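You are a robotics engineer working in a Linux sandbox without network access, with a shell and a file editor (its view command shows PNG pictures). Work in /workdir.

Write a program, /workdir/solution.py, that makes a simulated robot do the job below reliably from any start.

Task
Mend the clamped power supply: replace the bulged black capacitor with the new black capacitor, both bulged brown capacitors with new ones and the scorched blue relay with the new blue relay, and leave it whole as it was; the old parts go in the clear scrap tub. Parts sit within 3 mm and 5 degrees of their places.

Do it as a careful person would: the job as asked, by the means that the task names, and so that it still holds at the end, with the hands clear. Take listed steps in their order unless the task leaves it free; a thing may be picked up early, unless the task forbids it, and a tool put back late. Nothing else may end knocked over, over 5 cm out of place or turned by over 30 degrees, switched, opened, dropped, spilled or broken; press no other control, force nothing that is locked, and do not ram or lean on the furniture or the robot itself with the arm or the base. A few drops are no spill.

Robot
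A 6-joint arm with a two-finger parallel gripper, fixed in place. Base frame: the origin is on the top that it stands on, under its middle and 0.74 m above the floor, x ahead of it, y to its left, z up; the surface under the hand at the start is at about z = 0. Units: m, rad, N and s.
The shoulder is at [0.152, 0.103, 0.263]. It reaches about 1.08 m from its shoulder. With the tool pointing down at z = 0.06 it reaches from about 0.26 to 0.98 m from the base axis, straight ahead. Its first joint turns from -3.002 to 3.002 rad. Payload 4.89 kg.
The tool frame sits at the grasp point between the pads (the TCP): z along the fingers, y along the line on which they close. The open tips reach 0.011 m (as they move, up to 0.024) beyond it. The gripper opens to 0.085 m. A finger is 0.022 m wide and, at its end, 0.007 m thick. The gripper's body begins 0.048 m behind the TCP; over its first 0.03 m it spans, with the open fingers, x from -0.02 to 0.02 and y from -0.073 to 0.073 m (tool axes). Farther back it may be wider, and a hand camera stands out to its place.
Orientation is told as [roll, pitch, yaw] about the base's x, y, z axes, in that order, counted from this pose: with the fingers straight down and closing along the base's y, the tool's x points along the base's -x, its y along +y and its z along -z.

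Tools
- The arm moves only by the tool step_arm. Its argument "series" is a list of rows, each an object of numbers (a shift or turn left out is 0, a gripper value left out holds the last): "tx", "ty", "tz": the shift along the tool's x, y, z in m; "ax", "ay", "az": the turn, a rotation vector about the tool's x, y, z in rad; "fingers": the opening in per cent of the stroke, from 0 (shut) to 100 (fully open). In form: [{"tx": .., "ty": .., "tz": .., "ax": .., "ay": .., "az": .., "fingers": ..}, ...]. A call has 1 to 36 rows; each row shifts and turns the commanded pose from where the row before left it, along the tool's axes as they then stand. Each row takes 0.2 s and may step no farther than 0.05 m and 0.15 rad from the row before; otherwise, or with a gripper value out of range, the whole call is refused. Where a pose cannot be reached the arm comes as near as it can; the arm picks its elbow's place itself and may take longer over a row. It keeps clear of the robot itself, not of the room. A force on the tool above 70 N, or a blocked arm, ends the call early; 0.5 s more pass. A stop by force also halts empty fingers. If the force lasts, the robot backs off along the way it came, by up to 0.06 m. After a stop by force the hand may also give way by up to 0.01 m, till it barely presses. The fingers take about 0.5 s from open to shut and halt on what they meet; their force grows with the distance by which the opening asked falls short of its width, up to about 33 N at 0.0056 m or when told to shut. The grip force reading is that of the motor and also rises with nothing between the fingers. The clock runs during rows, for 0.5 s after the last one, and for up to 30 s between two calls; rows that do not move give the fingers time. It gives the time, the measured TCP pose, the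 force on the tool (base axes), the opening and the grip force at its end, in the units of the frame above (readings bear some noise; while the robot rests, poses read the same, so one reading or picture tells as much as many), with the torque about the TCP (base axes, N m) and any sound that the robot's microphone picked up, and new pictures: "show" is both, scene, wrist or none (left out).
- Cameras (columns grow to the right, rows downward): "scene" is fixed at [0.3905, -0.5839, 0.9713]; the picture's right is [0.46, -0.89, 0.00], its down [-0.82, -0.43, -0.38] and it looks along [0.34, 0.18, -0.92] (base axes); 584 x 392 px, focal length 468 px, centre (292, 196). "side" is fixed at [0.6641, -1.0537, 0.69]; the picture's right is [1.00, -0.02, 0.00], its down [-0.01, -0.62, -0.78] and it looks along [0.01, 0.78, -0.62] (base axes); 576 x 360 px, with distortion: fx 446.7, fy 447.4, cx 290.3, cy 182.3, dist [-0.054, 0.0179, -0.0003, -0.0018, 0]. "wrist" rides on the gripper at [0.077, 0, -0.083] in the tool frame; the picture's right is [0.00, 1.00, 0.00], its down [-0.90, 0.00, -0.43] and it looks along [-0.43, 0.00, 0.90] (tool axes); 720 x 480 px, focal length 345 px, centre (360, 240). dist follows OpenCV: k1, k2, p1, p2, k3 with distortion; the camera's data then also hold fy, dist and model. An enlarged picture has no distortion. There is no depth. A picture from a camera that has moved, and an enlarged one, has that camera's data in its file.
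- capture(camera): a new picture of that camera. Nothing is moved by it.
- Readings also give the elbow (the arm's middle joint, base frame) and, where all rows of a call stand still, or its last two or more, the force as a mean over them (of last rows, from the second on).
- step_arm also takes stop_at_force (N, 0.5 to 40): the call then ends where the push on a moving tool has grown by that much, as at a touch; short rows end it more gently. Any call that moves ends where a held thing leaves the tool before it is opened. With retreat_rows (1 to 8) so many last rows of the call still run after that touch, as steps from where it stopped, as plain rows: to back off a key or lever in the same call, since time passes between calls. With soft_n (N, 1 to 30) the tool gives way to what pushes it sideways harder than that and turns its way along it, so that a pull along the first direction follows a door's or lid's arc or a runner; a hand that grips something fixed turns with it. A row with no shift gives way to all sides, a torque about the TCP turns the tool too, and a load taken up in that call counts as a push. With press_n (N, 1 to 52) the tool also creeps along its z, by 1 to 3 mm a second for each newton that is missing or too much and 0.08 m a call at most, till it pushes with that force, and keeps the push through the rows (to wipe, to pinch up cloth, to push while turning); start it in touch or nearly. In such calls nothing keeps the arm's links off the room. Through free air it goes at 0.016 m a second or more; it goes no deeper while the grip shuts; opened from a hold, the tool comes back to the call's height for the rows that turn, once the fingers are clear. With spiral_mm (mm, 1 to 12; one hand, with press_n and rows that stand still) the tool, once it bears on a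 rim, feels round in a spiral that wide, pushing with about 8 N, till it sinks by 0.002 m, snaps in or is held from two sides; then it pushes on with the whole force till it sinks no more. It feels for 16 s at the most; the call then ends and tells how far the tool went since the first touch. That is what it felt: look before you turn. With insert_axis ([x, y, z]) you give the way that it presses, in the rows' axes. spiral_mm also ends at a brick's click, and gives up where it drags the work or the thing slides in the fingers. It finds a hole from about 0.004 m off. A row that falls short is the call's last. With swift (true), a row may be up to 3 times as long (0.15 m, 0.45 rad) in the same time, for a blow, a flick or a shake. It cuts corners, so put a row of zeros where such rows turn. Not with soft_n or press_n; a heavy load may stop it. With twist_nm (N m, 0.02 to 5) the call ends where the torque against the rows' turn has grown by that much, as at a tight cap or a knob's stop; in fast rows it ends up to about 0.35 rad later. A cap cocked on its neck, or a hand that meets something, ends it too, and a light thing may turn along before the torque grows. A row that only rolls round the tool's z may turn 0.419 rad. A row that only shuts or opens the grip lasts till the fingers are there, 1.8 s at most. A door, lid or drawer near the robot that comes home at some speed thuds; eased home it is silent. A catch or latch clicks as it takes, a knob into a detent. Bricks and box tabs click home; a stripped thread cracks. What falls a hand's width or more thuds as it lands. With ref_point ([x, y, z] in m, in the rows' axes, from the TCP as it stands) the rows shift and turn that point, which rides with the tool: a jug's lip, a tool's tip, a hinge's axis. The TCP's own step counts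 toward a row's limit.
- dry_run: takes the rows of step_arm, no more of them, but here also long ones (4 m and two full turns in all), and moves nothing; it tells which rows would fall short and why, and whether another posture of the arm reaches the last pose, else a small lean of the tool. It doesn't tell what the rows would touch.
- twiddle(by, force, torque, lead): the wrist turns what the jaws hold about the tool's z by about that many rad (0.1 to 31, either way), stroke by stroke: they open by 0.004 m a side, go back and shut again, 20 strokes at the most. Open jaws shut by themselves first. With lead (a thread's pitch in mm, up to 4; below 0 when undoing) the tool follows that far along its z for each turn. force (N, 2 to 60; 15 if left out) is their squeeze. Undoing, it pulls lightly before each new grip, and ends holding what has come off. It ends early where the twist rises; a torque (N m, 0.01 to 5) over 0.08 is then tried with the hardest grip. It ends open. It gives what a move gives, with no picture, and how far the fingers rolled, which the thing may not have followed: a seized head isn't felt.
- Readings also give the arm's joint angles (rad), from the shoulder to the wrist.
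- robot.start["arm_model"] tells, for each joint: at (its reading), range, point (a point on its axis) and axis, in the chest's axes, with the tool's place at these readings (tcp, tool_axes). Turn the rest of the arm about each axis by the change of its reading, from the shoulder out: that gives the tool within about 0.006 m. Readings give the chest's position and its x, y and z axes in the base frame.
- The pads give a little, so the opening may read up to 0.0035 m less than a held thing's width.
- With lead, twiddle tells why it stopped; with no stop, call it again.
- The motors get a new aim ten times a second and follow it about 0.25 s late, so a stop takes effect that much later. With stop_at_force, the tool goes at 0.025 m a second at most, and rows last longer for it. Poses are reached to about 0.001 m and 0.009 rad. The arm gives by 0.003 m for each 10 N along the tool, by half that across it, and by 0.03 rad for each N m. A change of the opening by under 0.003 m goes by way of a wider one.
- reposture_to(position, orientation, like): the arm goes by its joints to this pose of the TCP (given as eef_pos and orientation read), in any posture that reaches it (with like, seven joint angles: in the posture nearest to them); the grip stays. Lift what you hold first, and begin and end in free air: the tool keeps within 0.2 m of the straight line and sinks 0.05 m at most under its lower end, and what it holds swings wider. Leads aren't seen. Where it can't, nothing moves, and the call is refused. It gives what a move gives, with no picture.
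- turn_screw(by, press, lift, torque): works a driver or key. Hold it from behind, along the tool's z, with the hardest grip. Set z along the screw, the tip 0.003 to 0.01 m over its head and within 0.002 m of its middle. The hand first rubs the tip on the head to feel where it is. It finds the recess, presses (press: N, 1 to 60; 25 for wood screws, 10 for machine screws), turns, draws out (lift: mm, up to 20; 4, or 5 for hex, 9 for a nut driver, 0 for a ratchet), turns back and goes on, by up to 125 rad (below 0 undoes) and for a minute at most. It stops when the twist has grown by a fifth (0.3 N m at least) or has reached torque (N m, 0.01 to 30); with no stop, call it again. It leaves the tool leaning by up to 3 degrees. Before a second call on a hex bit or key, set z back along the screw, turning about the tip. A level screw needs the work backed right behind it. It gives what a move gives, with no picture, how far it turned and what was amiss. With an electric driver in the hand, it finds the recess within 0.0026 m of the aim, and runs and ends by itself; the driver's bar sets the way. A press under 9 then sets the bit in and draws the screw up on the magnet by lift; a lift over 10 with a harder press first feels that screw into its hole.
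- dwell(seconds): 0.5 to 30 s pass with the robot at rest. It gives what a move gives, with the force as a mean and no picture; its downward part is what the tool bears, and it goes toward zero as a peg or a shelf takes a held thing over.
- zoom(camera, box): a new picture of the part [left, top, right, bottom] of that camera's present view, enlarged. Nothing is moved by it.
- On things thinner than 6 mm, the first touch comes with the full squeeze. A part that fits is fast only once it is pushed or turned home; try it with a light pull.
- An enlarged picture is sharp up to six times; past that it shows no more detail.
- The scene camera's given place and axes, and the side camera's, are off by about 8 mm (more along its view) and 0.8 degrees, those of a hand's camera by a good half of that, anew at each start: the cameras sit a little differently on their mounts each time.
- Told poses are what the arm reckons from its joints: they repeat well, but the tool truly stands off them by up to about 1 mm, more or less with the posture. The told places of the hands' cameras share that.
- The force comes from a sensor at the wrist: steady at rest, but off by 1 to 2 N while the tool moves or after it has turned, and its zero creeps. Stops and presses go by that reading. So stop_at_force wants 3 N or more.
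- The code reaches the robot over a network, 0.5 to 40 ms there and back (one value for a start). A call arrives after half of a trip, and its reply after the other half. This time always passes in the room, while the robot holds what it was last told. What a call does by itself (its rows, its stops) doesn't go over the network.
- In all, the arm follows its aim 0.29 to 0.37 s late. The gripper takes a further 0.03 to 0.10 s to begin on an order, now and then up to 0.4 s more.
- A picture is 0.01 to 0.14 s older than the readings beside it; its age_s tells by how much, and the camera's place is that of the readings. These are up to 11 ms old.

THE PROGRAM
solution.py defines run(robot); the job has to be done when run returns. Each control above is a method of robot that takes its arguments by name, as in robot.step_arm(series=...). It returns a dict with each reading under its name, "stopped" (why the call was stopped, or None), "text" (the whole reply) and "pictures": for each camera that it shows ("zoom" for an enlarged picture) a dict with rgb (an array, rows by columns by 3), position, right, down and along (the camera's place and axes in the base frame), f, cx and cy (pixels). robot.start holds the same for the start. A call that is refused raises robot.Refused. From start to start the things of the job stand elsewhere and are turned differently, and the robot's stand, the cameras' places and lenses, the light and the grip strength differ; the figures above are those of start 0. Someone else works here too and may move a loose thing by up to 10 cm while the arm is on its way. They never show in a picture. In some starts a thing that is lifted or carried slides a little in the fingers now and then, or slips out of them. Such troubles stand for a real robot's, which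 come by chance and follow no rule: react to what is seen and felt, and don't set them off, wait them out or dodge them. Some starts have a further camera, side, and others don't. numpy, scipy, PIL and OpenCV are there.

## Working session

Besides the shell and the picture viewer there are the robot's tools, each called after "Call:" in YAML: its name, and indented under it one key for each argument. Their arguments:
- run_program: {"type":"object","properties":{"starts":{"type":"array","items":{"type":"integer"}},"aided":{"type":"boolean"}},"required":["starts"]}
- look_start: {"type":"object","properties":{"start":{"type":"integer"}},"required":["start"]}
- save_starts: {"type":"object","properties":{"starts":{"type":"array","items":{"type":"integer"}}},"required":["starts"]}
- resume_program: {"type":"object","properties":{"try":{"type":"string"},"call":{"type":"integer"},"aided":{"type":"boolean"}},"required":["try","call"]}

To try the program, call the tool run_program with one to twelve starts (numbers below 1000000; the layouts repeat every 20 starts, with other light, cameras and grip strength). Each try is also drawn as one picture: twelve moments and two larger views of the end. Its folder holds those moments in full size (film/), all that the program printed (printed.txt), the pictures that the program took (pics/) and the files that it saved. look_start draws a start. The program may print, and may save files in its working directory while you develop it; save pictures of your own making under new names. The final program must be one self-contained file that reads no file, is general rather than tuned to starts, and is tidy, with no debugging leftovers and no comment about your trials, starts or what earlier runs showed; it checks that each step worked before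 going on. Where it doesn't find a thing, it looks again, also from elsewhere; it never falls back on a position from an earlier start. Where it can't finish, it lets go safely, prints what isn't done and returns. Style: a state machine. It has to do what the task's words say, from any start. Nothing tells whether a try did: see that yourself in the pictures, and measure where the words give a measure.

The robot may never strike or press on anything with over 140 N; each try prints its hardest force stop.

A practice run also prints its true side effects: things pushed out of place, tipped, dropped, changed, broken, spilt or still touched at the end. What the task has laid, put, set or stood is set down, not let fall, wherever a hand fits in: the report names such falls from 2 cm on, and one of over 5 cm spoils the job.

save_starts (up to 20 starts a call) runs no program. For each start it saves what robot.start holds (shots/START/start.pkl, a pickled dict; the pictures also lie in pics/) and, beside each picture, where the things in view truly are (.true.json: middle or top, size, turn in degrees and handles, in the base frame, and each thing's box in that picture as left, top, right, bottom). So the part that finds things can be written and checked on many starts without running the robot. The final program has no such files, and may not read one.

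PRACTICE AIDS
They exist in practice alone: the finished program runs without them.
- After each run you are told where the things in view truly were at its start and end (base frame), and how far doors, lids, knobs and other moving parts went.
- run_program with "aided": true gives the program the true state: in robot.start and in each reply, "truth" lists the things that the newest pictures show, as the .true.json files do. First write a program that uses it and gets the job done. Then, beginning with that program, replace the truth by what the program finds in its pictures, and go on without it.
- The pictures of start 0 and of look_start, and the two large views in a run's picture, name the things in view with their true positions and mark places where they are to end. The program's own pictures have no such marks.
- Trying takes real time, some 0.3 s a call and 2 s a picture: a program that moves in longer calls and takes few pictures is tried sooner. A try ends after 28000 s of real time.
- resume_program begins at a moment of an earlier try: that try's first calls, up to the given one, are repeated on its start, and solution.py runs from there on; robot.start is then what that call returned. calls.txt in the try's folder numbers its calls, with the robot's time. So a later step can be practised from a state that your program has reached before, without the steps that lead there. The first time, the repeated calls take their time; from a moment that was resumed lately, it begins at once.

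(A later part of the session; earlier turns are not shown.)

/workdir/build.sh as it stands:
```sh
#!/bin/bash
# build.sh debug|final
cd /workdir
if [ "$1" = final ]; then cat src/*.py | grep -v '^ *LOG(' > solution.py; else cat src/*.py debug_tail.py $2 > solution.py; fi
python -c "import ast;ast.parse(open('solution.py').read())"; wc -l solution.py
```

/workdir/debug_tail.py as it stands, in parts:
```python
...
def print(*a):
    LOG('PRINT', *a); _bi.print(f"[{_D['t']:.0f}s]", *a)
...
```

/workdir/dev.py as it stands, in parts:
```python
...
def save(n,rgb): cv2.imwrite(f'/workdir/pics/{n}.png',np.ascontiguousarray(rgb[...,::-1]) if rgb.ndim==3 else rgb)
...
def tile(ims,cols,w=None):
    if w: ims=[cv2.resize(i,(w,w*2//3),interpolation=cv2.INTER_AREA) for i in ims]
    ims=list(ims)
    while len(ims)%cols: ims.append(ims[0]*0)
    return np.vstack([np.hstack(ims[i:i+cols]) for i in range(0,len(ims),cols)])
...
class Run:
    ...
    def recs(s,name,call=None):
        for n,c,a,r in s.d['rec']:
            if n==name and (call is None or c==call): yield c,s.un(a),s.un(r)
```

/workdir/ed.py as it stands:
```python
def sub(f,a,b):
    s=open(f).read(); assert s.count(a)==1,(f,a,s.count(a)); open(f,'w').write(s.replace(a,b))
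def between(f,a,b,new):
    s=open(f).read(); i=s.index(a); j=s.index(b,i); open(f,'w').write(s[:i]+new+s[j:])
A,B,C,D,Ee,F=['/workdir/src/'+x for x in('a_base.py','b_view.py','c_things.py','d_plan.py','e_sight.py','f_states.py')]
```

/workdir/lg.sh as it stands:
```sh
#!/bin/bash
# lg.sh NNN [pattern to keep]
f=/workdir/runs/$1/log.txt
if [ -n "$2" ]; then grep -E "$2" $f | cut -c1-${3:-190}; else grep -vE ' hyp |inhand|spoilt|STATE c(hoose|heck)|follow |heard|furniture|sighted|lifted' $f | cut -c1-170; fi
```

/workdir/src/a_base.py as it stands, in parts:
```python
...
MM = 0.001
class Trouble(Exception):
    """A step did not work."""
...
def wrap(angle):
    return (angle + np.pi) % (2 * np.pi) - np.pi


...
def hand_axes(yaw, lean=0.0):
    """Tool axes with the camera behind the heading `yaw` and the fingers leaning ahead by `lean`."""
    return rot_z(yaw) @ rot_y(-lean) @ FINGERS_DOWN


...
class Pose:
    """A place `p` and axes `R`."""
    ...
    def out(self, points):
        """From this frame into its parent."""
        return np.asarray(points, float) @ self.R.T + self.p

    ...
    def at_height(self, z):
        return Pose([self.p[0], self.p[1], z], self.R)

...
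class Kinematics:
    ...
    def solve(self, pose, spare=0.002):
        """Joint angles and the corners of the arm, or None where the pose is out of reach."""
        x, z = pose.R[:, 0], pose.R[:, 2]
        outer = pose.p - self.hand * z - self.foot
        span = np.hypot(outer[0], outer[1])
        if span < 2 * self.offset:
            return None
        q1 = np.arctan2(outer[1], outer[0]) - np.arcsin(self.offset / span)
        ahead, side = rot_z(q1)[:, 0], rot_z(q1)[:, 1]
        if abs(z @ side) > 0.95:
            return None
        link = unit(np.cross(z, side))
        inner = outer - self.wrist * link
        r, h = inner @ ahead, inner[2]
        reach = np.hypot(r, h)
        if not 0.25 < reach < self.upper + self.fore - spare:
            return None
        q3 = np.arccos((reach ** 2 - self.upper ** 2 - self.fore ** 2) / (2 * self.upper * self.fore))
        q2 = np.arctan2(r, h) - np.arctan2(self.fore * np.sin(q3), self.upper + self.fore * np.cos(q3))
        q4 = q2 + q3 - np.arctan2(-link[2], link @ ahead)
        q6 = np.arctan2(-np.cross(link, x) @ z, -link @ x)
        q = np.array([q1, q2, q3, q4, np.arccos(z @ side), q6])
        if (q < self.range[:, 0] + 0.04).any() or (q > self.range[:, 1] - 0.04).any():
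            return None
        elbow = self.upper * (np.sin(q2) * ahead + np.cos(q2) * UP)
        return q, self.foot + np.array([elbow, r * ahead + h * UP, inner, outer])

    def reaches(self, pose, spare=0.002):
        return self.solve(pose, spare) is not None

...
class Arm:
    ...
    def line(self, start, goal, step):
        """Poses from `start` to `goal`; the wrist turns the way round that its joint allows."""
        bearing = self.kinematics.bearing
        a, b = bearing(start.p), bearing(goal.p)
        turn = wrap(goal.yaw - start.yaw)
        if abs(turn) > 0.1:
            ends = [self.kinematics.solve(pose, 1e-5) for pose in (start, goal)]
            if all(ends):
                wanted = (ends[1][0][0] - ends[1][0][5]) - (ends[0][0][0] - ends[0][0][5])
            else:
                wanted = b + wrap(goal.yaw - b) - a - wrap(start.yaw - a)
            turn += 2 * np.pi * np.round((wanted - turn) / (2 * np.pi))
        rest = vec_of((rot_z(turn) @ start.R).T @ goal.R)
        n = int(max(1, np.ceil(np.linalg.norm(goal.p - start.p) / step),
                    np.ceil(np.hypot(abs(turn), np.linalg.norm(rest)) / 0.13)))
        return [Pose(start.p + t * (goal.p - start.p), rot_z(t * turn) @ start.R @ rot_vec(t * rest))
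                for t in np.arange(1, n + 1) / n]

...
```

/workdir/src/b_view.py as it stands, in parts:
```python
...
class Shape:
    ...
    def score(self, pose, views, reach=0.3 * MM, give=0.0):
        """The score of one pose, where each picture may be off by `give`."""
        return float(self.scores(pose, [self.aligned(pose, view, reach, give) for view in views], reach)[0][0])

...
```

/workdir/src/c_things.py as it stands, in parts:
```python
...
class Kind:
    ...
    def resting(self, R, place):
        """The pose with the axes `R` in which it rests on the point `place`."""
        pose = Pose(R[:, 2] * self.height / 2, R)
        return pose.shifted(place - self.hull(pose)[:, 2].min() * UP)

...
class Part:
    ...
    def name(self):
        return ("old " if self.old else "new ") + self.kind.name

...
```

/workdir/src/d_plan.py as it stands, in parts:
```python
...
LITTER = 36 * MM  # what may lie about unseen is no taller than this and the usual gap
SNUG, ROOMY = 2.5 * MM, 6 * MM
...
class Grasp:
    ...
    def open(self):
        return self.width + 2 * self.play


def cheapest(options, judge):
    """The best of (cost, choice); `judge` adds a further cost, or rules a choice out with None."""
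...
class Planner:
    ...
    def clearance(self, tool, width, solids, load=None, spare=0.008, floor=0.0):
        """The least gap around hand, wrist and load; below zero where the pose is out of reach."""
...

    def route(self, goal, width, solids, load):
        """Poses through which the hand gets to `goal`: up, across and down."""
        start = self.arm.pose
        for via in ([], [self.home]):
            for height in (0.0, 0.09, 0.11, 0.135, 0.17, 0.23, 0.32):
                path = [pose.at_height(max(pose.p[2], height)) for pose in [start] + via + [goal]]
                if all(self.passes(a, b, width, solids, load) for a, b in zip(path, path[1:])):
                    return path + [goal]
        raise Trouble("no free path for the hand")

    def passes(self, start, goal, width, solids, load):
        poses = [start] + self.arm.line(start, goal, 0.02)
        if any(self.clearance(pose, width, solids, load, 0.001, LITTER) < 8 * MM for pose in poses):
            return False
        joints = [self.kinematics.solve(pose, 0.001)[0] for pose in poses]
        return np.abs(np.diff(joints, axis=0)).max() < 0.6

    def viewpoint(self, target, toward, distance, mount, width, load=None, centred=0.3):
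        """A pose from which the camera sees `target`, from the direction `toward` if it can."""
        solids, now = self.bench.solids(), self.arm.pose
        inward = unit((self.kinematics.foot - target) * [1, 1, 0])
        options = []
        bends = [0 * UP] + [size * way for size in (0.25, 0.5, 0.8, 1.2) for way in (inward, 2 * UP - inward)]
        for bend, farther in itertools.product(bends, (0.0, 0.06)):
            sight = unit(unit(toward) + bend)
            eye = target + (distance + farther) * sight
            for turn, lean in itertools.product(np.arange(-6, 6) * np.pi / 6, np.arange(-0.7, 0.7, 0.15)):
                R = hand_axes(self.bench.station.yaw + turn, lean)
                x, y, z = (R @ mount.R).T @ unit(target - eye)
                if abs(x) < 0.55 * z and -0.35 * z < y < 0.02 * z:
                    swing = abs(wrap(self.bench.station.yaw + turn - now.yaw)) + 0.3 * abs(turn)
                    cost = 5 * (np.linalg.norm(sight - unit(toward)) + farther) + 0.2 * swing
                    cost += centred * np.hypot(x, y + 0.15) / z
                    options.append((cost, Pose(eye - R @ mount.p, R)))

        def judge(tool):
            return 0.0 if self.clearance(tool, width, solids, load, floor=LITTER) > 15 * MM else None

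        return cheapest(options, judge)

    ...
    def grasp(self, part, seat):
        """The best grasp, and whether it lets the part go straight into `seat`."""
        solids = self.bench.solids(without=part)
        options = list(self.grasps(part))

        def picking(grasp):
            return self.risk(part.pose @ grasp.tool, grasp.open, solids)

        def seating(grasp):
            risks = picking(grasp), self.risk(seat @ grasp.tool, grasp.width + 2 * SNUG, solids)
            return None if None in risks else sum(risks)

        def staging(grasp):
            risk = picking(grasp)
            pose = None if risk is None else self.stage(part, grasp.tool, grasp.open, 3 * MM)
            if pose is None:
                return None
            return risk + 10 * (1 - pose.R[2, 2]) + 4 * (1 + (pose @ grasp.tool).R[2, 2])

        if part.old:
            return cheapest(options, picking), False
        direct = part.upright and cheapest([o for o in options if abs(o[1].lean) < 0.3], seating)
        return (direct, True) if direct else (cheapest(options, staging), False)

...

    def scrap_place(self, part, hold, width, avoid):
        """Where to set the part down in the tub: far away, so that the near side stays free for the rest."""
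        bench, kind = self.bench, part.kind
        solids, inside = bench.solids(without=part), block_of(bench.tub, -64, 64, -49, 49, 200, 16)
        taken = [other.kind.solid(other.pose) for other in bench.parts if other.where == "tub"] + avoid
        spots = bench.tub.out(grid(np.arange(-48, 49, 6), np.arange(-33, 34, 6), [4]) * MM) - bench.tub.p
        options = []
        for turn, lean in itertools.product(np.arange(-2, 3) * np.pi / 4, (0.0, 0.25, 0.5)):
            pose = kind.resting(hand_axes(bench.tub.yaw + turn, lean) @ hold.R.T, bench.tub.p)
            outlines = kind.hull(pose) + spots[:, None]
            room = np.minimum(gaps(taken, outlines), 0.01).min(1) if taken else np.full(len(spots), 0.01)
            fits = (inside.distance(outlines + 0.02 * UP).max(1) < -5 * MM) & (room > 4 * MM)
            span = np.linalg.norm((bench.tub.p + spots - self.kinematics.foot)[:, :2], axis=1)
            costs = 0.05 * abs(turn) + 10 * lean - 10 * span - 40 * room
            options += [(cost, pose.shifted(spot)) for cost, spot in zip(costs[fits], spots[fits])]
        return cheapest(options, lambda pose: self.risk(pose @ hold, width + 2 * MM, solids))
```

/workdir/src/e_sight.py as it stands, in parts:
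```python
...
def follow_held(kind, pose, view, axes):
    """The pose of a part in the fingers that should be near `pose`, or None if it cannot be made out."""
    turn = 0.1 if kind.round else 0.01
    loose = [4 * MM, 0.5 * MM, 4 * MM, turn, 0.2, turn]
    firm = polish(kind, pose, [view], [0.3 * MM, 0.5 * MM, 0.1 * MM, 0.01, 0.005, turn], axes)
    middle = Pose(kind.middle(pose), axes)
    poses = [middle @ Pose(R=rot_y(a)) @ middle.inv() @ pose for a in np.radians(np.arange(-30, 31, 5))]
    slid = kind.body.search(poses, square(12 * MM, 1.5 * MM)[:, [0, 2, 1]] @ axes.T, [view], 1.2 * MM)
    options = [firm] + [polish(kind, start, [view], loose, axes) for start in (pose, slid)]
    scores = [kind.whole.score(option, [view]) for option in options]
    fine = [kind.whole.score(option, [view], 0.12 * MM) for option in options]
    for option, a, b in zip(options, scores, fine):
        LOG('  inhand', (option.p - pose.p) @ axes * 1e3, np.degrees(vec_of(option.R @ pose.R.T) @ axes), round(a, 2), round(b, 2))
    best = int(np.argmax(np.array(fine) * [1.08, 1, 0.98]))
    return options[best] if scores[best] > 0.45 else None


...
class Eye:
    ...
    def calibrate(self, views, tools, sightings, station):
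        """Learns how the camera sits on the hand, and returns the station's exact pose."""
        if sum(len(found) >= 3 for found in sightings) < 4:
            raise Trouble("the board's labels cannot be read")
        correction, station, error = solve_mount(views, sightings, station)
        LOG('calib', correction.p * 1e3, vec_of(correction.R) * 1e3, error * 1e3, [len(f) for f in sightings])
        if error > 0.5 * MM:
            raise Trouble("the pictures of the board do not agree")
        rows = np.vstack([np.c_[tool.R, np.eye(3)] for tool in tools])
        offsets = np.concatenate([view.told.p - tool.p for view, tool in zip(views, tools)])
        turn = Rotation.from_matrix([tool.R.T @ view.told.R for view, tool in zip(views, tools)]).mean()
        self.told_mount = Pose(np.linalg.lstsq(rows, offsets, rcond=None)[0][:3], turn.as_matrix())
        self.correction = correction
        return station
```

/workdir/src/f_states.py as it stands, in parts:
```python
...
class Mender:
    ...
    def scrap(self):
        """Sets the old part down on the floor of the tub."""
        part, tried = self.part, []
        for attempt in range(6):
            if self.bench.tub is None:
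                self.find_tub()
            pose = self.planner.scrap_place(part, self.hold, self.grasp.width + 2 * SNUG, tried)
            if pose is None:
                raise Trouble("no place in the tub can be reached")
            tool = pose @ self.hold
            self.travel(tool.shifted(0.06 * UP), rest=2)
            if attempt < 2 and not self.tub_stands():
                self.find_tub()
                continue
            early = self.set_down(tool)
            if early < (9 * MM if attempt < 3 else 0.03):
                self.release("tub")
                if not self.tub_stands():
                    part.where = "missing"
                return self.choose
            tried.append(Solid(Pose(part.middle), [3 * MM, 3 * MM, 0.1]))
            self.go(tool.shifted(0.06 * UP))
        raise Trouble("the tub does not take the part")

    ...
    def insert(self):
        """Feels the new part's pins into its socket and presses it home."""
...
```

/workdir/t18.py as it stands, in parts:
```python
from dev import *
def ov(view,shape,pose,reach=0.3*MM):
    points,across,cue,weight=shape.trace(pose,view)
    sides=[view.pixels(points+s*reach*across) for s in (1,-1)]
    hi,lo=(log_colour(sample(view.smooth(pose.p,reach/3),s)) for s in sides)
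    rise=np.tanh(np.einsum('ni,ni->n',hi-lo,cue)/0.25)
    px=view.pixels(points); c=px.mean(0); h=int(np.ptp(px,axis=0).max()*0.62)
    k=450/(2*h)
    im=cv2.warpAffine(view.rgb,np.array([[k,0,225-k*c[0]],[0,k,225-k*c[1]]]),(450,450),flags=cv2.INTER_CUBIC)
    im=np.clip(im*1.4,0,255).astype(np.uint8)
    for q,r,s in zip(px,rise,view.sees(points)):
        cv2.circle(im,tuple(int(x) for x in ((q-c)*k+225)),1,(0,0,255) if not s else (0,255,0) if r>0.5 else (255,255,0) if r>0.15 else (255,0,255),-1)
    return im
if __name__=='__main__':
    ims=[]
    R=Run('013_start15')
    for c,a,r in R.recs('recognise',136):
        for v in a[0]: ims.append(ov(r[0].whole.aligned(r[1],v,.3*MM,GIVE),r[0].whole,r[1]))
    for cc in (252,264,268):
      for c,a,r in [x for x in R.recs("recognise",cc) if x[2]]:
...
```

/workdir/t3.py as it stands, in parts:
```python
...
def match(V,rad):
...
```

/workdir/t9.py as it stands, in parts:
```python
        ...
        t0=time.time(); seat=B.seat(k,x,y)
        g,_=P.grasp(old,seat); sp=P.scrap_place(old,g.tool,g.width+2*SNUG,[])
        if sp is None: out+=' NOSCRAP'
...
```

```bash
cd /workdir && cat > /tmp/e.py <<'E'
import sys; sys.path.insert(0,'/workdir')
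from ed import *
sub(A,'''        """Joint angles and the corners of the arm, or None where the pose is out of reach."""
''','''        """Joint angles and the corners of the arm, or None where the pose cannot be reached with `spare` left over."""
''')
sub(A,'''        if (q < self.range[:, 0] + 0.04).any() or (q > self.range[:, 1] - 0.04).any():
''','''        if np.minimum(q - self.range[:, 0], self.range[:, 1] - q).min() < 0.03 + 10 * spare:
''')
sub(A,"self.kinematics.solve(pose, 1e-5) for pose","self.kinematics.solve(pose, 0.0) for pose")
between(D,'    def route(self','    def viewpoint(','''    def route(self, goal, width, solids, load):
        """Poses through which the hand gets to `goal`: up, across and down."""
        start = self.arm.pose
        for floor, via in itertools.product((LITTER, 0.0), ([], [self.home])):
            for height in (0.0, 0.09, 0.11, 0.135, 0.17, 0.23, 0.32):
                path = [pose.at_height(max(pose.p[2], height)) for pose in [start] + via + [goal]]
                if all(self.passes(a, b, width, solids, load, floor) for a, b in zip(path, path[1:])):
                    return path + [goal]
        raise Trouble("no free path for the hand")

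    def passes(self, start, goal, width, solids, load, floor):
        poses = [start] + self.arm.line(start, goal, 0.02)
        spares = np.minimum(0.0004 * np.arange(len(poses)), 0.001)
        if any(self.clearance(pose, width, solids, load, spare, floor) < 8 * MM for pose, spare in zip(poses, spares)):
            return False
        joints = [self.kinematics.solve(pose, 0.0)[0] for pose in poses]
        return np.abs(np.diff(joints, axis=0)).max() < 0.6

''')
sub(D,'''        def staging(grasp):''','''        def scrapping(grasp):
            risk, tub = picking(grasp), self.bench.tub
            if risk is None or tub is None:
                return risk
            far_end = Pose(tub.out([0.035, 0, 0.05]), hand_axes(tub.yaw, grasp.lean))
            return risk + (not self.kinematics.reaches(far_end, 0.008))

        def staging(grasp):''')
sub(D,"return cheapest(options, picking), False","return cheapest(options, scrapping), False")
sub(D,"def scrap_place(self, part, hold, width, avoid):","def scrap_place(self, part, hold, grasp, avoid):")
sub(D,'''        for turn, lean in itertools.product(np.arange(-2, 3) * np.pi / 4, (0.0, 0.25, 0.5)):
            pose = kind.resting(hand_axes(bench.tub.yaw + turn, lean) @ hold.R.T, bench.tub.p)
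''','''        for turn, tilt in itertools.product(np.arange(-2, 3) * np.pi / 4, (0.0, 0.25, 0.5)):
            pose = kind.resting(hand_axes(bench.tub.yaw + turn, grasp.lean + tilt) @ hold.R.T, bench.tub.p)
''')
sub(D,"+ 10 * lean - 10 * span","+ 10 * tilt - 10 * span")
sub(D,"self.risk(pose @ hold, width + 2 * MM, solids))","self.risk(pose @ hold, grasp.width + 2 * SNUG + 2 * MM, solids))")
sub(F,"self.hold, self.grasp.width + 2 * SNUG, tried)","self.hold, self.grasp, tried)")
sub(Ee,"if error > 0.5 * MM:","if error > MM:")
E
python /tmp/e.py; sed -i 's/sp=P.scrap_place(old,g.tool,g.width+2\*SNUG,\[\])/sp=P.scrap_place(old,g.tool,g,[]); out+=f" L{np.degrees(g.lean):.0f}"/' t9.py
(python t9.py 0 1 3 8 10 > /tmp/a.txt & python t9.py 12 13 15 14 17 > /tmp/b.txt; wait); cat /tmp/a.txt /tmp/b.txt | sed -E 's/ (C[178]|RL1) [^L]*s( |$)/ /g' | cut -c1-260
```

```text
0:  L0 [[42.  3.] 0] L0 [[18. 33.] 0] L0 [[ 24. -27.] 0] L0 [[-6. -3.] 0] 
1:  L0 [[42.  3.] 0] L0 [[18. 33.] 0] L0 [[ 24. -27.] 0] L0 [[-6. -3.] 0] 
3:  L0 [[42.  3.] 0] L0 [[18. 33.] 0] L0 [[ 24. -27.] 0] L0 [[-6. -3.] 0] 
8:  L15 [[42.  3.] 0] L15 [[6. 3.] 0] L15 [[  6. -27.] 0] L15 [[-30.   9.] 0] 
10:  L15 [[42.  3.] 0] L15 [[6. 3.] 0] L15 [[  6. -27.] 0] L15 [[-30.   9.] 0] 
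12:  L15 [[42.  3.] 0] L15 [[6. 3.] 0] L15 [[  6. -27.] 0] L15 [[-30.   9.] 0] 
13:  L15 [[42.  3.] 0] L15 [[6. 3.] 0] L15 [[  6. -27.] 0] L15 [[-30.   9.] 0] 
15:  L15 [[42.  3.] 0] L15 [[6. 3.] 0] L15 [[  6. -27.] 0] L15 [[-30.   9.] 0] 
14:  L0 [[42.  3.] 0] L0 [[6. 9.] 0] L0 [[ 24. -27.] 0] L0 [[-30.  15.] 0] 
17:  L0 [[42.  3.] 0] L0 [[18. 33.] 0] L0 [[ 24. -27.] 0] L0 [[-6. -3.] 0] 
```

```bash
cd /workdir && cat > flag.py <<'E'
import sys,re,glob,os
import numpy as np
def nums(s): return [float(x) for x in re.findall(r'-?\d+\.?\d*(?:e-?\d+)?',s)]
for d in sorted(sum([glob.glob(f'/workdir/runs/{a}*') for a in sys.argv[1:]],[])):
    if not os.path.exists(d+'/log.txt'): continue
    out=[]; t0=0
    for l in open(d+'/log.txt'):
        m=re.match(r'\[(\d+)s c(\d+) p\d+\] (.*)',l)
        if not m: continue
        t,c,s=int(m[1]),m[2],m[3]; bad=False
        if s.startswith('set down'): n=nums(s); bad=abs(n[2])>2.2 or 'False' in s; t0=t
        elif s.startswith('press'): n=nums(s); bad='snap' not in s or t-t0>7 or np.hypot(n[0],n[1])>1.2 or np.linalg.norm(n[3:6])>5; s+=f' dt{t-t0}'
        elif s.startswith('eased'): bad=True
        elif s.startswith('verify'): n=nums(s.split(' ',2)[2]); bad=np.hypot(n[0],n[1])>1.2 or abs(n[2]-0.5)>1.1 or n[6]<0.6
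        elif s.startswith('socket'): n=nums(s); bad=np.hypot(n[0],n[1])>1.3 or n[3]<0.6
        elif s.startswith('centre'): bad=np.linalg.norm(nums(s))>1.5
        elif s.startswith('tub '): n=nums(s); bad=n[0]<0.48 or n[1]>3
        elif s.startswith('follow'): n=nums(s); bad=max(n[:2])<0.5 and n[2]>0.25
        elif s.startswith('held') and 'TRUE' in s: n=nums(s.split('TRUE')[1]); bad=np.linalg.norm(n[:3])>2.2 or (abs(n[3])>2.5 and n[4]<45)
        elif s.startswith('found') and 'TRUE' in s: n=nums(s.split('TRUE')[1]); bad=np.linalg.norm(n[:3])>2.2
        elif s.startswith('PRINT'): bad='mended' not in s
        elif s.startswith('heard'): bad=not re.fullmatch(r"heard \['heard: (snap|pop)'\]",s)
        elif s.startswith('stopped'): bad='sank and bears' not in s
        if bad: out.append(f'  c{c} {s[:150]}')
    print(os.path.basename(d)); print('\n'.join(out[:int(os.environ.get("N",12))])) if out else 0
E
N=7 python flag.py 013 014 012_start3 012_start10; ./build.sh debug
```

```text
012_start10
  c52 found new brown capacitor loose [ 21.4 128.6  10.8] ax[-0.877, 0.48, 0.01] yaw146.3 TRUE new  d[ 1.2  1.9 -0.1] dyaw85.5 tilt90
  c96 centre [-2.38 -0.32  0.04]
  c188 set down [-0.17  0.16 -1.46] [ 0.4 -0.9 -0.3] False
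012_start3
  c170 set down [0.22 0.19 3.78] [ 0.2 -0.4  0.2] True
  c183 held [-1.   0.  84.6] ax[0.0, -0.0, 1.0] yaw-0.2 TRUE new  d[-0.6 -0.4  2.3] dyaw-0.1 tilt1
  c187 press [-0.84  1.31  2.25] [ 0.4 -0.7  2. ] heard: snap True dt3
013_start14
  c173 set down [ 0.06  0.03 -2.01] [0.  0.3 0.1] False
013_start15
  c114 stopped stopped in row 16: the held thing left the tool; the commanded pose is now the measured one
  c114 PRINT insert: the new brown capacitor slipped out
  c520 set down [-0.21 -0.83  4.05] [ 1.  -0.4  0.3] True
  c536 set down [ 0.2   0.01 -1.15] [ 0.3 -0.8  0.4] False
  c547 PRINT Not done: the old brown capacitor of C8 is not in the tub; C8 has no new brown capacitor.
013_start18
  c67 centre [-0.15 -1.93  0.84]
  c90 set down [-0.19  0.45  2.96] [-0.4  0.5 -0.7] True
  c115 held [47.4  4.1 90.5] ax[0.016, 0.019, 1.0] yaw-4.1 TRUE new  d[-0.  -0.8 -0.9] dyaw-4.0 tilt1
  c118 set down [-0.53  0.28  2.89] [1.2 2.  0.6] True
  c143 held [80.7  3.5 89.3] ax[0.009, 0.016, 1.0] yaw-4.5 TRUE new  d[ 0.2 -0.7 -1.1] dyaw-4.5 tilt1
  c146 set down [-0.58 -0.14  2.98] [-0.1 -0.3  0.1] True
  c147 press [-1.98 -0.04  5.88] [ 0.2 -0.9  0.3]  True dt7
013_start7
  c131 set down [-0.54 -0.44  2.5 ] [-0.8  1.  -0.1] True
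  c143 stopped stopped in row 14: the held thing left the tool; the commanded pose is now the measured one
  c143 PRINT insert: the new brown capacitor slipped out
  c235 set down [-0.38  0.24 -2.12] [ 0.2  0.9 -0.3] False
014_start1
  c167 set down [ 0.4  -0.03 -2.7 ] [-0.2  0.1  0. ] False
014_start11
  c114 follow brown capacitor 0.01 0.01 1.0
  c114 PRINT take: the new brown capacitor is not seen where it was
  c204 set down [ 0.32 -0.2  -1.82] [ 0.9 -0.6  0.4] False
014_start12
  c71 set down [0.33 0.29 3.05] [ 1.2  1.4 -0.4] True
  c72 press [-0.07 -0.21  5.25] [ 0.3 -0.4  1.2]  True dt13
  c158 stopped stopped in row 18: the held thing left the tool; the commanded pose is now the measured one
  c158 PRINT insert: the new blue relay slipped out
  c204 set down [-0.09 -0.02 -1.84] [ 1.2  1.5 -0.6] False
014_start13
  c155 set down [0.28 0.11 2.35] [-1.3  0.1  0.4] True
  c183 set down [-0.15  0.38 -1.38] [-0.2 -0.8  0.4] False
014_start15
  c169 PRINT scrap: no place in the tub can be reached
  c170 PRINT scrap: no place in the tub can be reached
  c171 PRINT scrap: no place in the tub can be reached
  c187 PRINT scrap: no place in the tub can be reached
  c188 PRINT scrap: no place in the tub can be reached
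  c189 PRINT scrap: no place in the tub can be reached
  c205 PRINT scrap: no place in the tub can be reached
014_start17
  c170 set down [-0.09 -0.37 -1.32] [ 0.1 -0.2 -0.4] False
014_start2
  c34 found new blue relay loose [ 207.9 -115.2   17. ] ax[0.0, 0.0, 1.0] yaw51.9 TRUE new  d[ 0.8  1.8 -1. ] dyaw0.1 tilt0
  c152 set down [ 0.22  0.06 -1.64] [-1.3 -1.3  0.2] False
014_start4
  c70 set down [-0.19 -0.21  2.51] [-1.6  1.9 -0.7] True
  c153 set down [-0.05  0.27 -2.24] [ 0.1 -0.6 -0.6] False
014_start5
  c153 set down [ 0.23 -0.14 -1.23] [-0.4 -0.1 -0.2] False
014_start6
  c142 centre [-1.05  1.19 -0.01]
  c147 held [ 139.6 -130.2   49.8] ax[-0.008, -0.006, 1.0] yaw0.9 TRUE new  d[ 1.  -0.7  2. ] dyaw1.0 tilt1
  c193 set down [ 0.04  0.22 -2.35] [ 0.  -2.3  0.7] False
014_start8
  c44 PRINT survey: no free path for the hand
  c45 PRINT survey: no free path for the hand
  c45 PRINT survey: no free path for the hand
  c45 PRINT survey: no free path for the hand
  c45 PRINT survey: no free path for the hand
  c45 PRINT survey: no free path for the hand
  c45 PRINT survey: no free path for the hand
014_start9
  c122 socket [-0.21 -0.33 -0.  ] 0.42 2.6658652848204385
  c153 set down [ 0.22 -0.19 -2.05] [-0.3 -0.1  0. ] False
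1770 solution.py
```

```bash
cd /workdir && ./lg.sh 013_start18 'inhand|held|socket|set down|press|verify|sighted|calib ' 170 | sed -n '1p;12,60p'; echo;  ./lg.sh 014_start12 'inhand|held|socket|set down|press|verify|sighted|stopped|calib ' 170 | sed -n '1,24p'
```

```text
[30s c18 p9] calib [-2.22 -1.36  0.68] [  5.3  -13.22  -1.13] 0.3292897260132881 [4, 4, 4, 6, 5, 5, 6]
[172s c87 p33]   inhand [-0.04  0.06 -0.  ] [-0.01  0.    1.41] 0.72 0.33
[172s c87 p33]   inhand [ 0.46  0.31 -0.67] [-0.08  0.81  0.48] 0.86 0.72
[172s c87 p33]   inhand [ 0.46  0.31 -0.67] [-0.08  0.81  0.48] 0.86 0.72
[172s c87 p33] held [-55.4  10.6  93.6] ax[0.012, -0.006, 1.0] yaw-0.6 TRUE new  d[-0.1  0.4 -0.8] dyaw-0.5 tilt1
[172s c87 p33] socket [-0.01  0.27  0.  ] 0.96 68.63901183575058
[178s c90 p33] set down [-0.19  0.45  2.96] [-0.4  0.5 -0.7] True
[181s c91 p33] stopped stopped in row 3: it sank and bears again, or is held from two sides; the commanded pose is now the measured one
[181s c91 p33] press [-0.09  0.15  1.06] [-0.7 -0.3  0.6] heard: snap True
[184s c94 p34] verify C1 [-0.32  0.19  1.07] [-0.25 -0.   -0.18] 0.89
[201s c102 p35] set down [ 0.35 -0.43 -0.57] [-0.1  0.   1. ] True
[207s c107 p37] sighted [ 144.8 -135.3   21.1] ax[-0.0, 0.0, 1.0] yaw63.5 TRUE new  d[ 0.6  0.7 -1.3] dyaw-0.4 tilt0
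[212s c110 p38] sighted [ 144.7 -135.5   21.1] ax[-0.0, 0.0, 1.0] yaw63.6 TRUE new  d[ 0.5  0.7 -1.3] dyaw-0.4 tilt0
[219s c115 p39]   inhand [-0.03  0.   -0.  ] [ 0.   -0.01  3.68] 0.63 0.38
[219s c115 p39]   inhand [ 0.08  0.04 -0.53] [0.98 0.99 4.14] 0.66 0.46
[219s c115 p39]   inhand [ 4.83 -0.03 13.42] [  35.72   -7.05 -152.35] 0.28 0.15
[219s c115 p39] held [47.4  4.1 90.5] ax[0.016, 0.019, 1.0] yaw-4.1 TRUE new  d[-0.  -0.8 -0.9] dyaw-4.0 tilt1
[219s c115 p39] socket [ 0.3  -0.21  0.  ] 0.97 70.29757813867246
[224s c118 p39] set down [-0.53  0.28  2.89] [1.2 2.  0.6] True
[228s c119 p39] stopped stopped in row 3: it sank and bears again, or is held from two sides; the commanded pose is now the measured one
[228s c119 p39] press [-0.43  0.08  0.59] [0.6 0.2 0.6] heard: snap True
[231s c122 p40] verify C7 [-0.42  0.08  0.92] [-0.18 -0.28 -0.09] 0.85
[249s c130 p41] set down [-0.23 -0.55 -0.68] [0.5 0.3 1.1] True
[259s c135 p43] sighted [356.4  -9.7  21. ] ax[-0.0, 0.0, 1.0] yaw97.2 TRUE new  d[ 0.2 -0.7 -1.4] dyaw0.3 tilt0
[264s c138 p44] sighted [356.  -10.2  21. ] ax[-0.001, -0.0, 1.0] yaw97.1 TRUE new  d[-0.4 -0.7 -1.4] dyaw0.2 tilt0
[271s c143 p45]   inhand [-0.03  0.   -0.  ] [ 0.01 -0.01  4.03] 0.6 0.34
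[271s c143 p45]   inhand [-0.06  0.04 -0.43] [0.92 0.89 4.42] 0.65 0.48
[271s c143 p45]   inhand [-2.93  0.02  2.32] [0.41 2.69 4.1 ] 0.44 0.27
[271s c143 p45] held [80.7  3.5 89.3] ax[0.009, 0.016, 1.0] yaw-4.5 TRUE new  d[ 0.2 -0.7 -1.1] dyaw-4.5 tilt1
[271s c143 p45] socket [ 0.08 -0.18  0.  ] 0.97 70.27890735525749
[277s c146 p45] set down [-0.58 -0.14  2.98] [-0.1 -0.3  0.1] True
[284s c147 p45] stopped stopped in row 3: it sank and bears again, or is held from two sides; the commanded pose is now the measured one
[284s c147 p45] press [-1.98 -0.04  5.88] [ 0.2 -0.9  0.3]  True
[287s c150 p46]   inhand [0.03 0.04 0.  ] [-0.02  0.    0.32] 0.65 0.43
[287s c150 p46]   inhand [0.2  0.03 0.06] [-0.16 -0.21  0.18] 0.66 0.46
[287s c150 p46]   inhand [-4.22  0.01  4.49] [-0.47  3.18  0.06] 0.38 0.24
[287s c150 p46] held [80.3  3.9 90.7] ax[-0.002, -0.002, 1.0] yaw-0.7 TRUE new  d[-0.7 -0.2 -0.7] dyaw-4.6 tilt1
[287s c150 p46] socket [ 0.12 -0.34  0.  ] 0.97 70.16530419392005
[292s c153 p46] set down [-0.74 -0.31  2.85] [0.2 0.5 0.5] True
[299s c154 p46] stopped stopped in row 3: it sank and bears again, or is held from two sides; the commanded pose is now the measured one
[299s c154 p46] press [-2.34  0.09  5.75] [-0.3  0.3  1.1]  True
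[302s c157 p47]   inhand [0.01 0.02 0.  ] [-0.02 -0.   -0.52] 0.7 0.49
[302s c157 p47]   inhand [ 0.15  0.01 -0.15] [-0.27 -0.44 -0.74] 0.72 0.51
[302s c157 p47]   inhand [-2.34  0.02  2.5 ] [-0.06  0.68 -0.23] 0.56 0.33
[302s c157 p47] held [79.9  4.  89.8] ax[-0.003, 0.0, 1.0] yaw0.5 TRUE new  d[ 0.1 -0.8 -0.6] dyaw-3.4 tilt1
[302s c157 p47] socket [ 0.12 -0.36  0.  ] 0.97 70.1057111826048
[308s c160 p47] set down [-0.31 -0.38  2.63] [-0.6  0.5  0.5] True
[324s c161 p47] stopped stopped in row 3: it sank and bears again, or is held from two sides; the commanded pose is now the measured one
[324s c161 p47] press [-1.21 -0.38  0.63] [ 0.4  1.  -0.3] heard: snap True
[326s c164 p48] verify C8 [-0.44 -0.83  0.77] [ 0.89 -0.54 -0.11] 0.88

[33s c19 p10] calib [ 1.99  3.31 14.19] [5.48 3.06 2.01] 0.2804182212858893 [3, 3, 3, 2, 3, 6, 6]
[100s c55 p25] set down [ 0.24 -0.71 -0.04] [ 0.1 -0.1  0.3] True
[107s c60 p27] sighted [246.3 -85.8  23.6] ax[-0.0, 0.0, 1.0] yaw80.3 TRUE new  d[ 0.7  0.9 -0.8] dyaw0.5 tilt0
[112s c63 p28] sighted [246.6 -85.4  23.6] ax[-0.0, -0.0, 1.0] yaw80.3 TRUE new  d[ 1.1  1.  -0.8] dyaw0.5 tilt0
[120s c68 p29]   inhand [0.   0.07 0.  ] [-0.01  0.    0.21] 0.4 0.25
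[120s c68 p29]   inhand [1.07 0.08 0.46] [ 0.2  -0.3   0.26] 0.9 0.83
[120s c68 p29]   inhand [-3.08  0.02  2.81] [0.19 6.07 0.13] 0.5 0.39
[120s c68 p29] held [-55.   10.4  91.5] ax[-0.005, 0.001, 1.0] yaw-0.1 TRUE new  d[0.7 0.5 0.2] dyaw0.0 tilt0
[120s c68 p29] socket [0.24 0.14 0.  ] 0.91 50.80406782403146
[126s c71 p29] set down [0.33 0.29 3.05] [ 1.2  1.4 -0.4] True
[139s c72 p29] stopped stopped in row 3: it sank and bears again, or is held from two sides; the commanded pose is now the measured one
[139s c72 p29] press [-0.07 -0.21  5.25] [ 0.3 -0.4  1.2]  True
[142s c75 p30]   inhand [ 0.   -0.05 -0.  ] [-0.03 -0.01  6.67] 0.86 0.76
[142s c75 p30]   inhand [-0.18 -0.06  0.01] [-0.08  0.7   6.55] 0.89 0.83
[142s c75 p30]   inhand [-3.81 -0.1   3.55] [0.21 4.6  6.72] 0.55 0.41
[142s c75 p30] held [-54.5  10.2  93.2] ax[0.012, 0.0, 1.0] yaw-6.3 TRUE new  d[1.  0.1 0.8] dyaw-0.1 tilt1
[142s c75 p30] socket [0.27 0.16 0.  ] 0.91 54.64342768372268
[148s c78 p30] set down [0.29 0.13 0.15] [ 0.1 -0.8 -1.1] True
[151s c79 p30] stopped stopped in row 3: it sank and bears again, or is held from two sides; the commanded pose is now the measured one
[151s c79 p30] press [ 0.09 -0.17  0.75] [ 0.1 -0.8  1.3] heard: snap True
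[154s c82 p31] verify C1 [0.09 0.09 0.99] [ 0.11 -0.19 -0.01] 0.89
[172s c90 p32] set down [ 0.3   0.37 -0.4 ] [ 0.  -0.3  0.9] True
[179s c95 p34] sighted [140.1 -70.1  21. ] ax[0.0, -0.0, 1.0] yaw-46.9 TRUE new  d[ 0.3 -0.1 -0.3] dyaw0.3 tilt0
[184s c98 p35] sighted [140.4 -70.2  21. ] ax[0.001, -0.001, 1.0] yaw-46.9 TRUE new  d[ 0.5 -0.3 -0.3] dyaw0.2 tilt0
```

```bash
cd /workdir && cat > t24.py <<'E'
from t18 import *
ims=[]
for run,cs in (('013_start18',(115,143,157)),('013_start7',(116,))):
    R=Run(run)
    for c in cs:
        for _,a,r in R.recs('follow_held',c):
            k,p,v,ax=a
            ims.append(cv2.resize(ov(v,k.whole,r),(450,450)))
            ims.append(ov(v,k.whole,p))
save('a',tile(ims[::2]+ims[1::2],4))
E
python t24.py
```

```text
(no output)
```

View /workdir/pics/a.png

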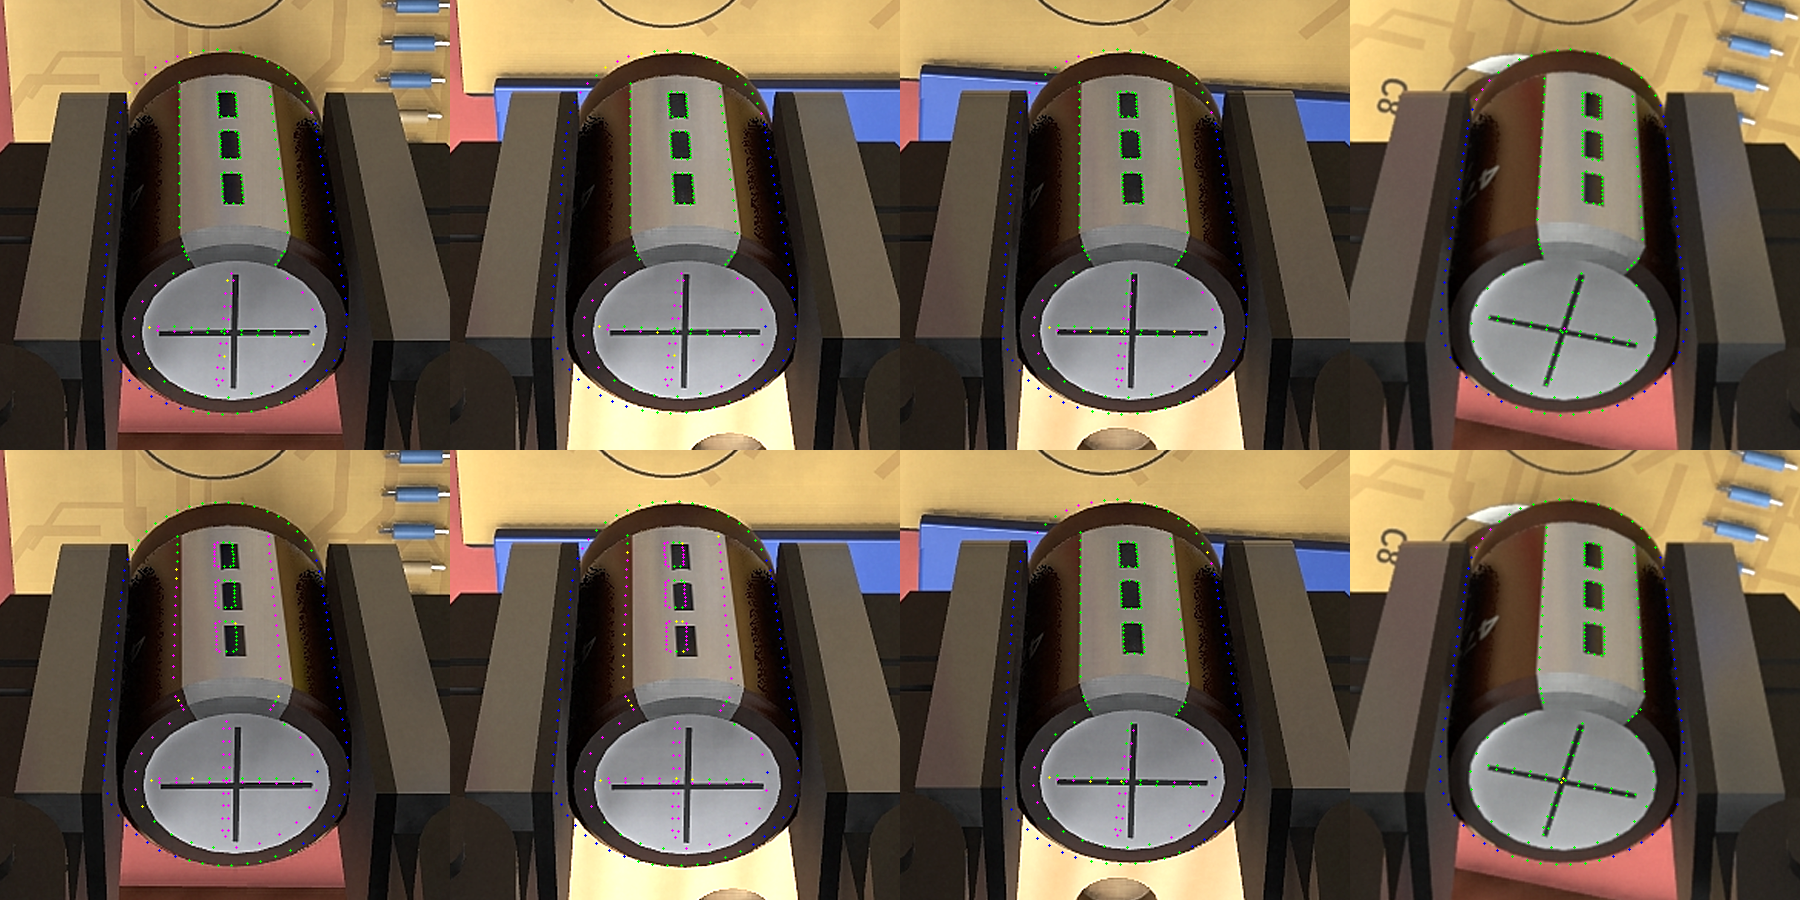

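```bash
cd /workdir && cat > /tmp/e.py <<'E'
import sys; sys.path.insert(0,'/workdir')
from ed import *
sub(Ee,"loose = [4 * MM, 0.5 * MM, 4 * MM, turn, 0.2, turn]","loose = [4 * MM, 2 * MM, 4 * MM, turn, 0.2, turn]")
sub(Ee,"[0.3 * MM, 0.5 * MM, 0.1 * MM, 0.01, 0.005, turn]","[0.3 * MM, 2 * MM, 0.1 * MM, 0.01, 0.005, turn]")
E
python /tmp/e.py; cat > t25.py <<'E'
from dev import *
import os
for run in sys.argv[1:]:
    R=Run(os.path.basename(run)); out=''
    for c,a,r in R.recs('follow_held'):
        k,p,v,ax=a
        T=[t for t in R.calls[c-1][2].get('truth') or [] if 'centre' in t and 'new '+k.name==t['name']]
        q=follow_held(k,p,v,ax)
        if not T or not r or not q: out+=f' {k.name[:3]} {bool(T)},{bool(r)},{bool(q)};'; continue
        t=min(T,key=lambda t:np.linalg.norm(t['centre']-p.p))
        if t['tilt']>45: continue
        e=[np.degrees(wrap(x.yaw-np.radians(t['yaw']))) for x in (r,q)]
        out+=f' {k.name[:3]} {e[0]:.1f}>{e[1]:.1f} y{(q.p-p.p)@ax[:,1]*1e3:.1f} t{np.degrees(np.arccos(min(1,q.R[2,2]))):.0f}/{t["tilt"]} {k.whole.score(q,[v]):.2f};'
    print(os.path.basename(run)[4:],out,flush=True)
E
(python t25.py runs/013_* runs/012_start{3,10} runs/014_start{1,2} > /tmp/a.txt & python t25.py runs/014_start{4,5,6,9,11,12,13,15,17} > /tmp/b.txt; wait); cat /tmp/a.txt /tmp/b.txt
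```

```text
start14  bla -0.1>-0.1 y0.4 t0/1 0.92; bla -0.3>-0.3 y-0.1 t0/0 0.90; bro -0.1>-0.1 y0.0 t0/0 0.97; bro -0.4>-0.2 y0.1 t0/0 0.96; blu 0.4>0.4 y-0.1 t0/1 0.77;
start15  bla 0.1>0.1 y-0.1 t1/1 0.95; bla 0.1>-0.0 y-0.3 t0/1 0.91; bro -0.4>-0.3 y0.0 t1/0 0.94; bro 0.1>0.0 y-0.1 t0/0 0.98; blu -0.2>-0.2 y-0.0 t1/1 0.78;
start18  bla 0.4>0.4 y-0.3 t1/2 0.99; bla -0.5>0.1 y0.5 t1/1 0.88; bro -4.0>0.2 y0.8 t1/1 0.96; bro -4.5>0.1 y0.9 t1/1 0.96; bro -4.6>-0.1 y0.8 t1/1 0.96; bro -3.4>-0.0 y0.7 t0/1 0.96; blu -0.0>-0.0 y0.4 t1/1 0.76;
start7  bla 0.1>0.1 y0.2 t0/0 0.97; bla 0.1>-0.1 y-0.3 t1/1 0.90; bro 0.9>0.3 y0.0 t1/0 0.97; bro 0.5>0.6 y-0.1 t3/3 0.82; bro 0.0>0.4 y0.2 t0/0 0.98; blu -0.5>-0.5 y0.1 t0/0 0.88;
start3  bla 0.5>7.1 y0.2 t0/1 0.69; bla 0.4>0.2 y-0.3 t1/1 0.91; bro -0.5>-0.5 y-0.0 t1/0 0.93; bro 1.1>0.1 y-0.2 t0/1 0.98; blu -0.1>-0.1 y0.0 t0/1 0.81;
start10  bla 1.8>0.0 y-0.8 t1/1 0.92; bro True,False,False; bro 0.6>0.4 y-0.2 t1/0 0.98; bro -0.0>-0.0 y0.0 t1/1 0.68; bro 1.5>0.8 y-0.4 t0/1 0.98; blu 0.3>0.3 y-0.2 t0/0 0.76;
start1  bla -1.0>-0.5 y0.4 t1/1 0.90; bro 0.4>0.4 y0.0 t0/0 0.97; bro 1.1>0.8 y-0.1 t1/0 0.95; bro -0.4>-0.3 y0.2 t0/1 0.97; blu -0.0>-0.1 y-0.1 t0/0 0.81;
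start2  bla -0.3>-0.1 y0.2 t1/0 0.91; bro 0.3>0.3 y-0.1 t1/1 0.95; bro -0.9>-0.6 y0.1 t0/1 0.96; blu -0.3>-0.3 y0.2 t0/0 0.78;
start4  bla 0.2>0.1 y-0.2 t0/0 0.92; bro 0.3>0.3 y0.0 t0/0 0.97; bro 0.6>-0.2 y-0.4 t1/1 0.97; blu 0.0>0.0 y-0.2 t1/1 0.79;
start5  bla 0.2>0.0 y-0.3 t0/1 0.89; bro -0.2>-0.3 y-0.3 t1/1 0.94; bro 0.9>0.5 y-0.3 t0/0 0.96; blu 0.2>0.2 y-0.2 t0/0 0.68;
start6  bla 0.0>-0.3 y-0.4 t0/1 0.90; bro 0.2>0.2 y-0.1 t0/1 0.96; bro 1.0>1.0 y0.1 t1/1 0.88; bro 0.2>0.0 y-0.2 t0/0 0.96; blu 0.3>0.2 y-0.2 t1/1 0.79;
start9  bla 0.1>0.1 y-0.1 t0/0 0.88; bro -0.4>-0.1 y0.3 t0/0 0.94; bro 0.0>0.1 y0.1 t0/0 0.96; blu 0.2>0.2 y-0.0 t1/0 0.79;
start11  bla 0.4>0.5 y0.1 t0/1 0.83; bro 0.2>0.2 y-0.0 t1/0 0.97; bro True,False,True; bro 1.0>1.0 y0.0 t0/0 0.91; bro 0.1>0.1 y0.0 t0/0 0.94; blu 0.2>0.2 y0.1 t2/0 0.55;
start12  bla 0.0>0.1 y0.1 t0/0 0.90; bla -0.1>-0.1 y-0.1 t1/1 0.89; bro -0.1>0.1 y0.2 t1/1 0.95; bro 0.4>0.1 y-0.3 t1/0 0.95; blu 0.2>0.2 y0.0 t0/0 0.76;
start13  bla -0.1>-0.1 y0.1 t1/1 0.91; bla -0.4>-0.4 y-0.1 t0/1 0.92; bro 0.2>0.1 y-0.1 t1/1 0.97; bro -0.2>-0.1 y0.2 t1/1 0.97; bro -0.4>0.1 y0.3 t0/1 0.98; blu -0.0>0.0 y0.1 t0/0 0.77;
start15  bla -0.0>-0.0 y-0.1 t1/1 0.96; bla -0.1>-0.3 y-0.2 t0/1 0.94; bro 0.2>-0.1 y-0.3 t0/1 0.97; bro 1.3>0.1 y-0.3 t0/0 0.91; bro 0.4>0.2 y-0.2 t0/1 0.92; bro 1.1>0.6 y-0.4 t0/0 0.96; blu 12.2>12.2 y-0.2 t0/0 0.83; blu 12.3>12.3 y-0.2 t0/0 0.82; blu 12.3>12.3 y-0.2 t0/0 0.82; blu 12.2>12.2 y-0.2 t0/0 0.83; blu 12.3>12.2 y-0.1 t0/0 0.79;
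start17  bla -0.9>0.0 y0.6 t1/1 0.89; bro -0.2>0.5 y0.5 t1/1 0.96; bro 0.2>0.2 y0.0 t1/1 0.91; bro -0.4>-0.1 y0.4 t0/1 0.97; blu 0.1>0.1 y0.2 t0/1 0.84;
```

```bash
cd /workdir && ./build.sh debug
```

```text
1770 solution.py
```

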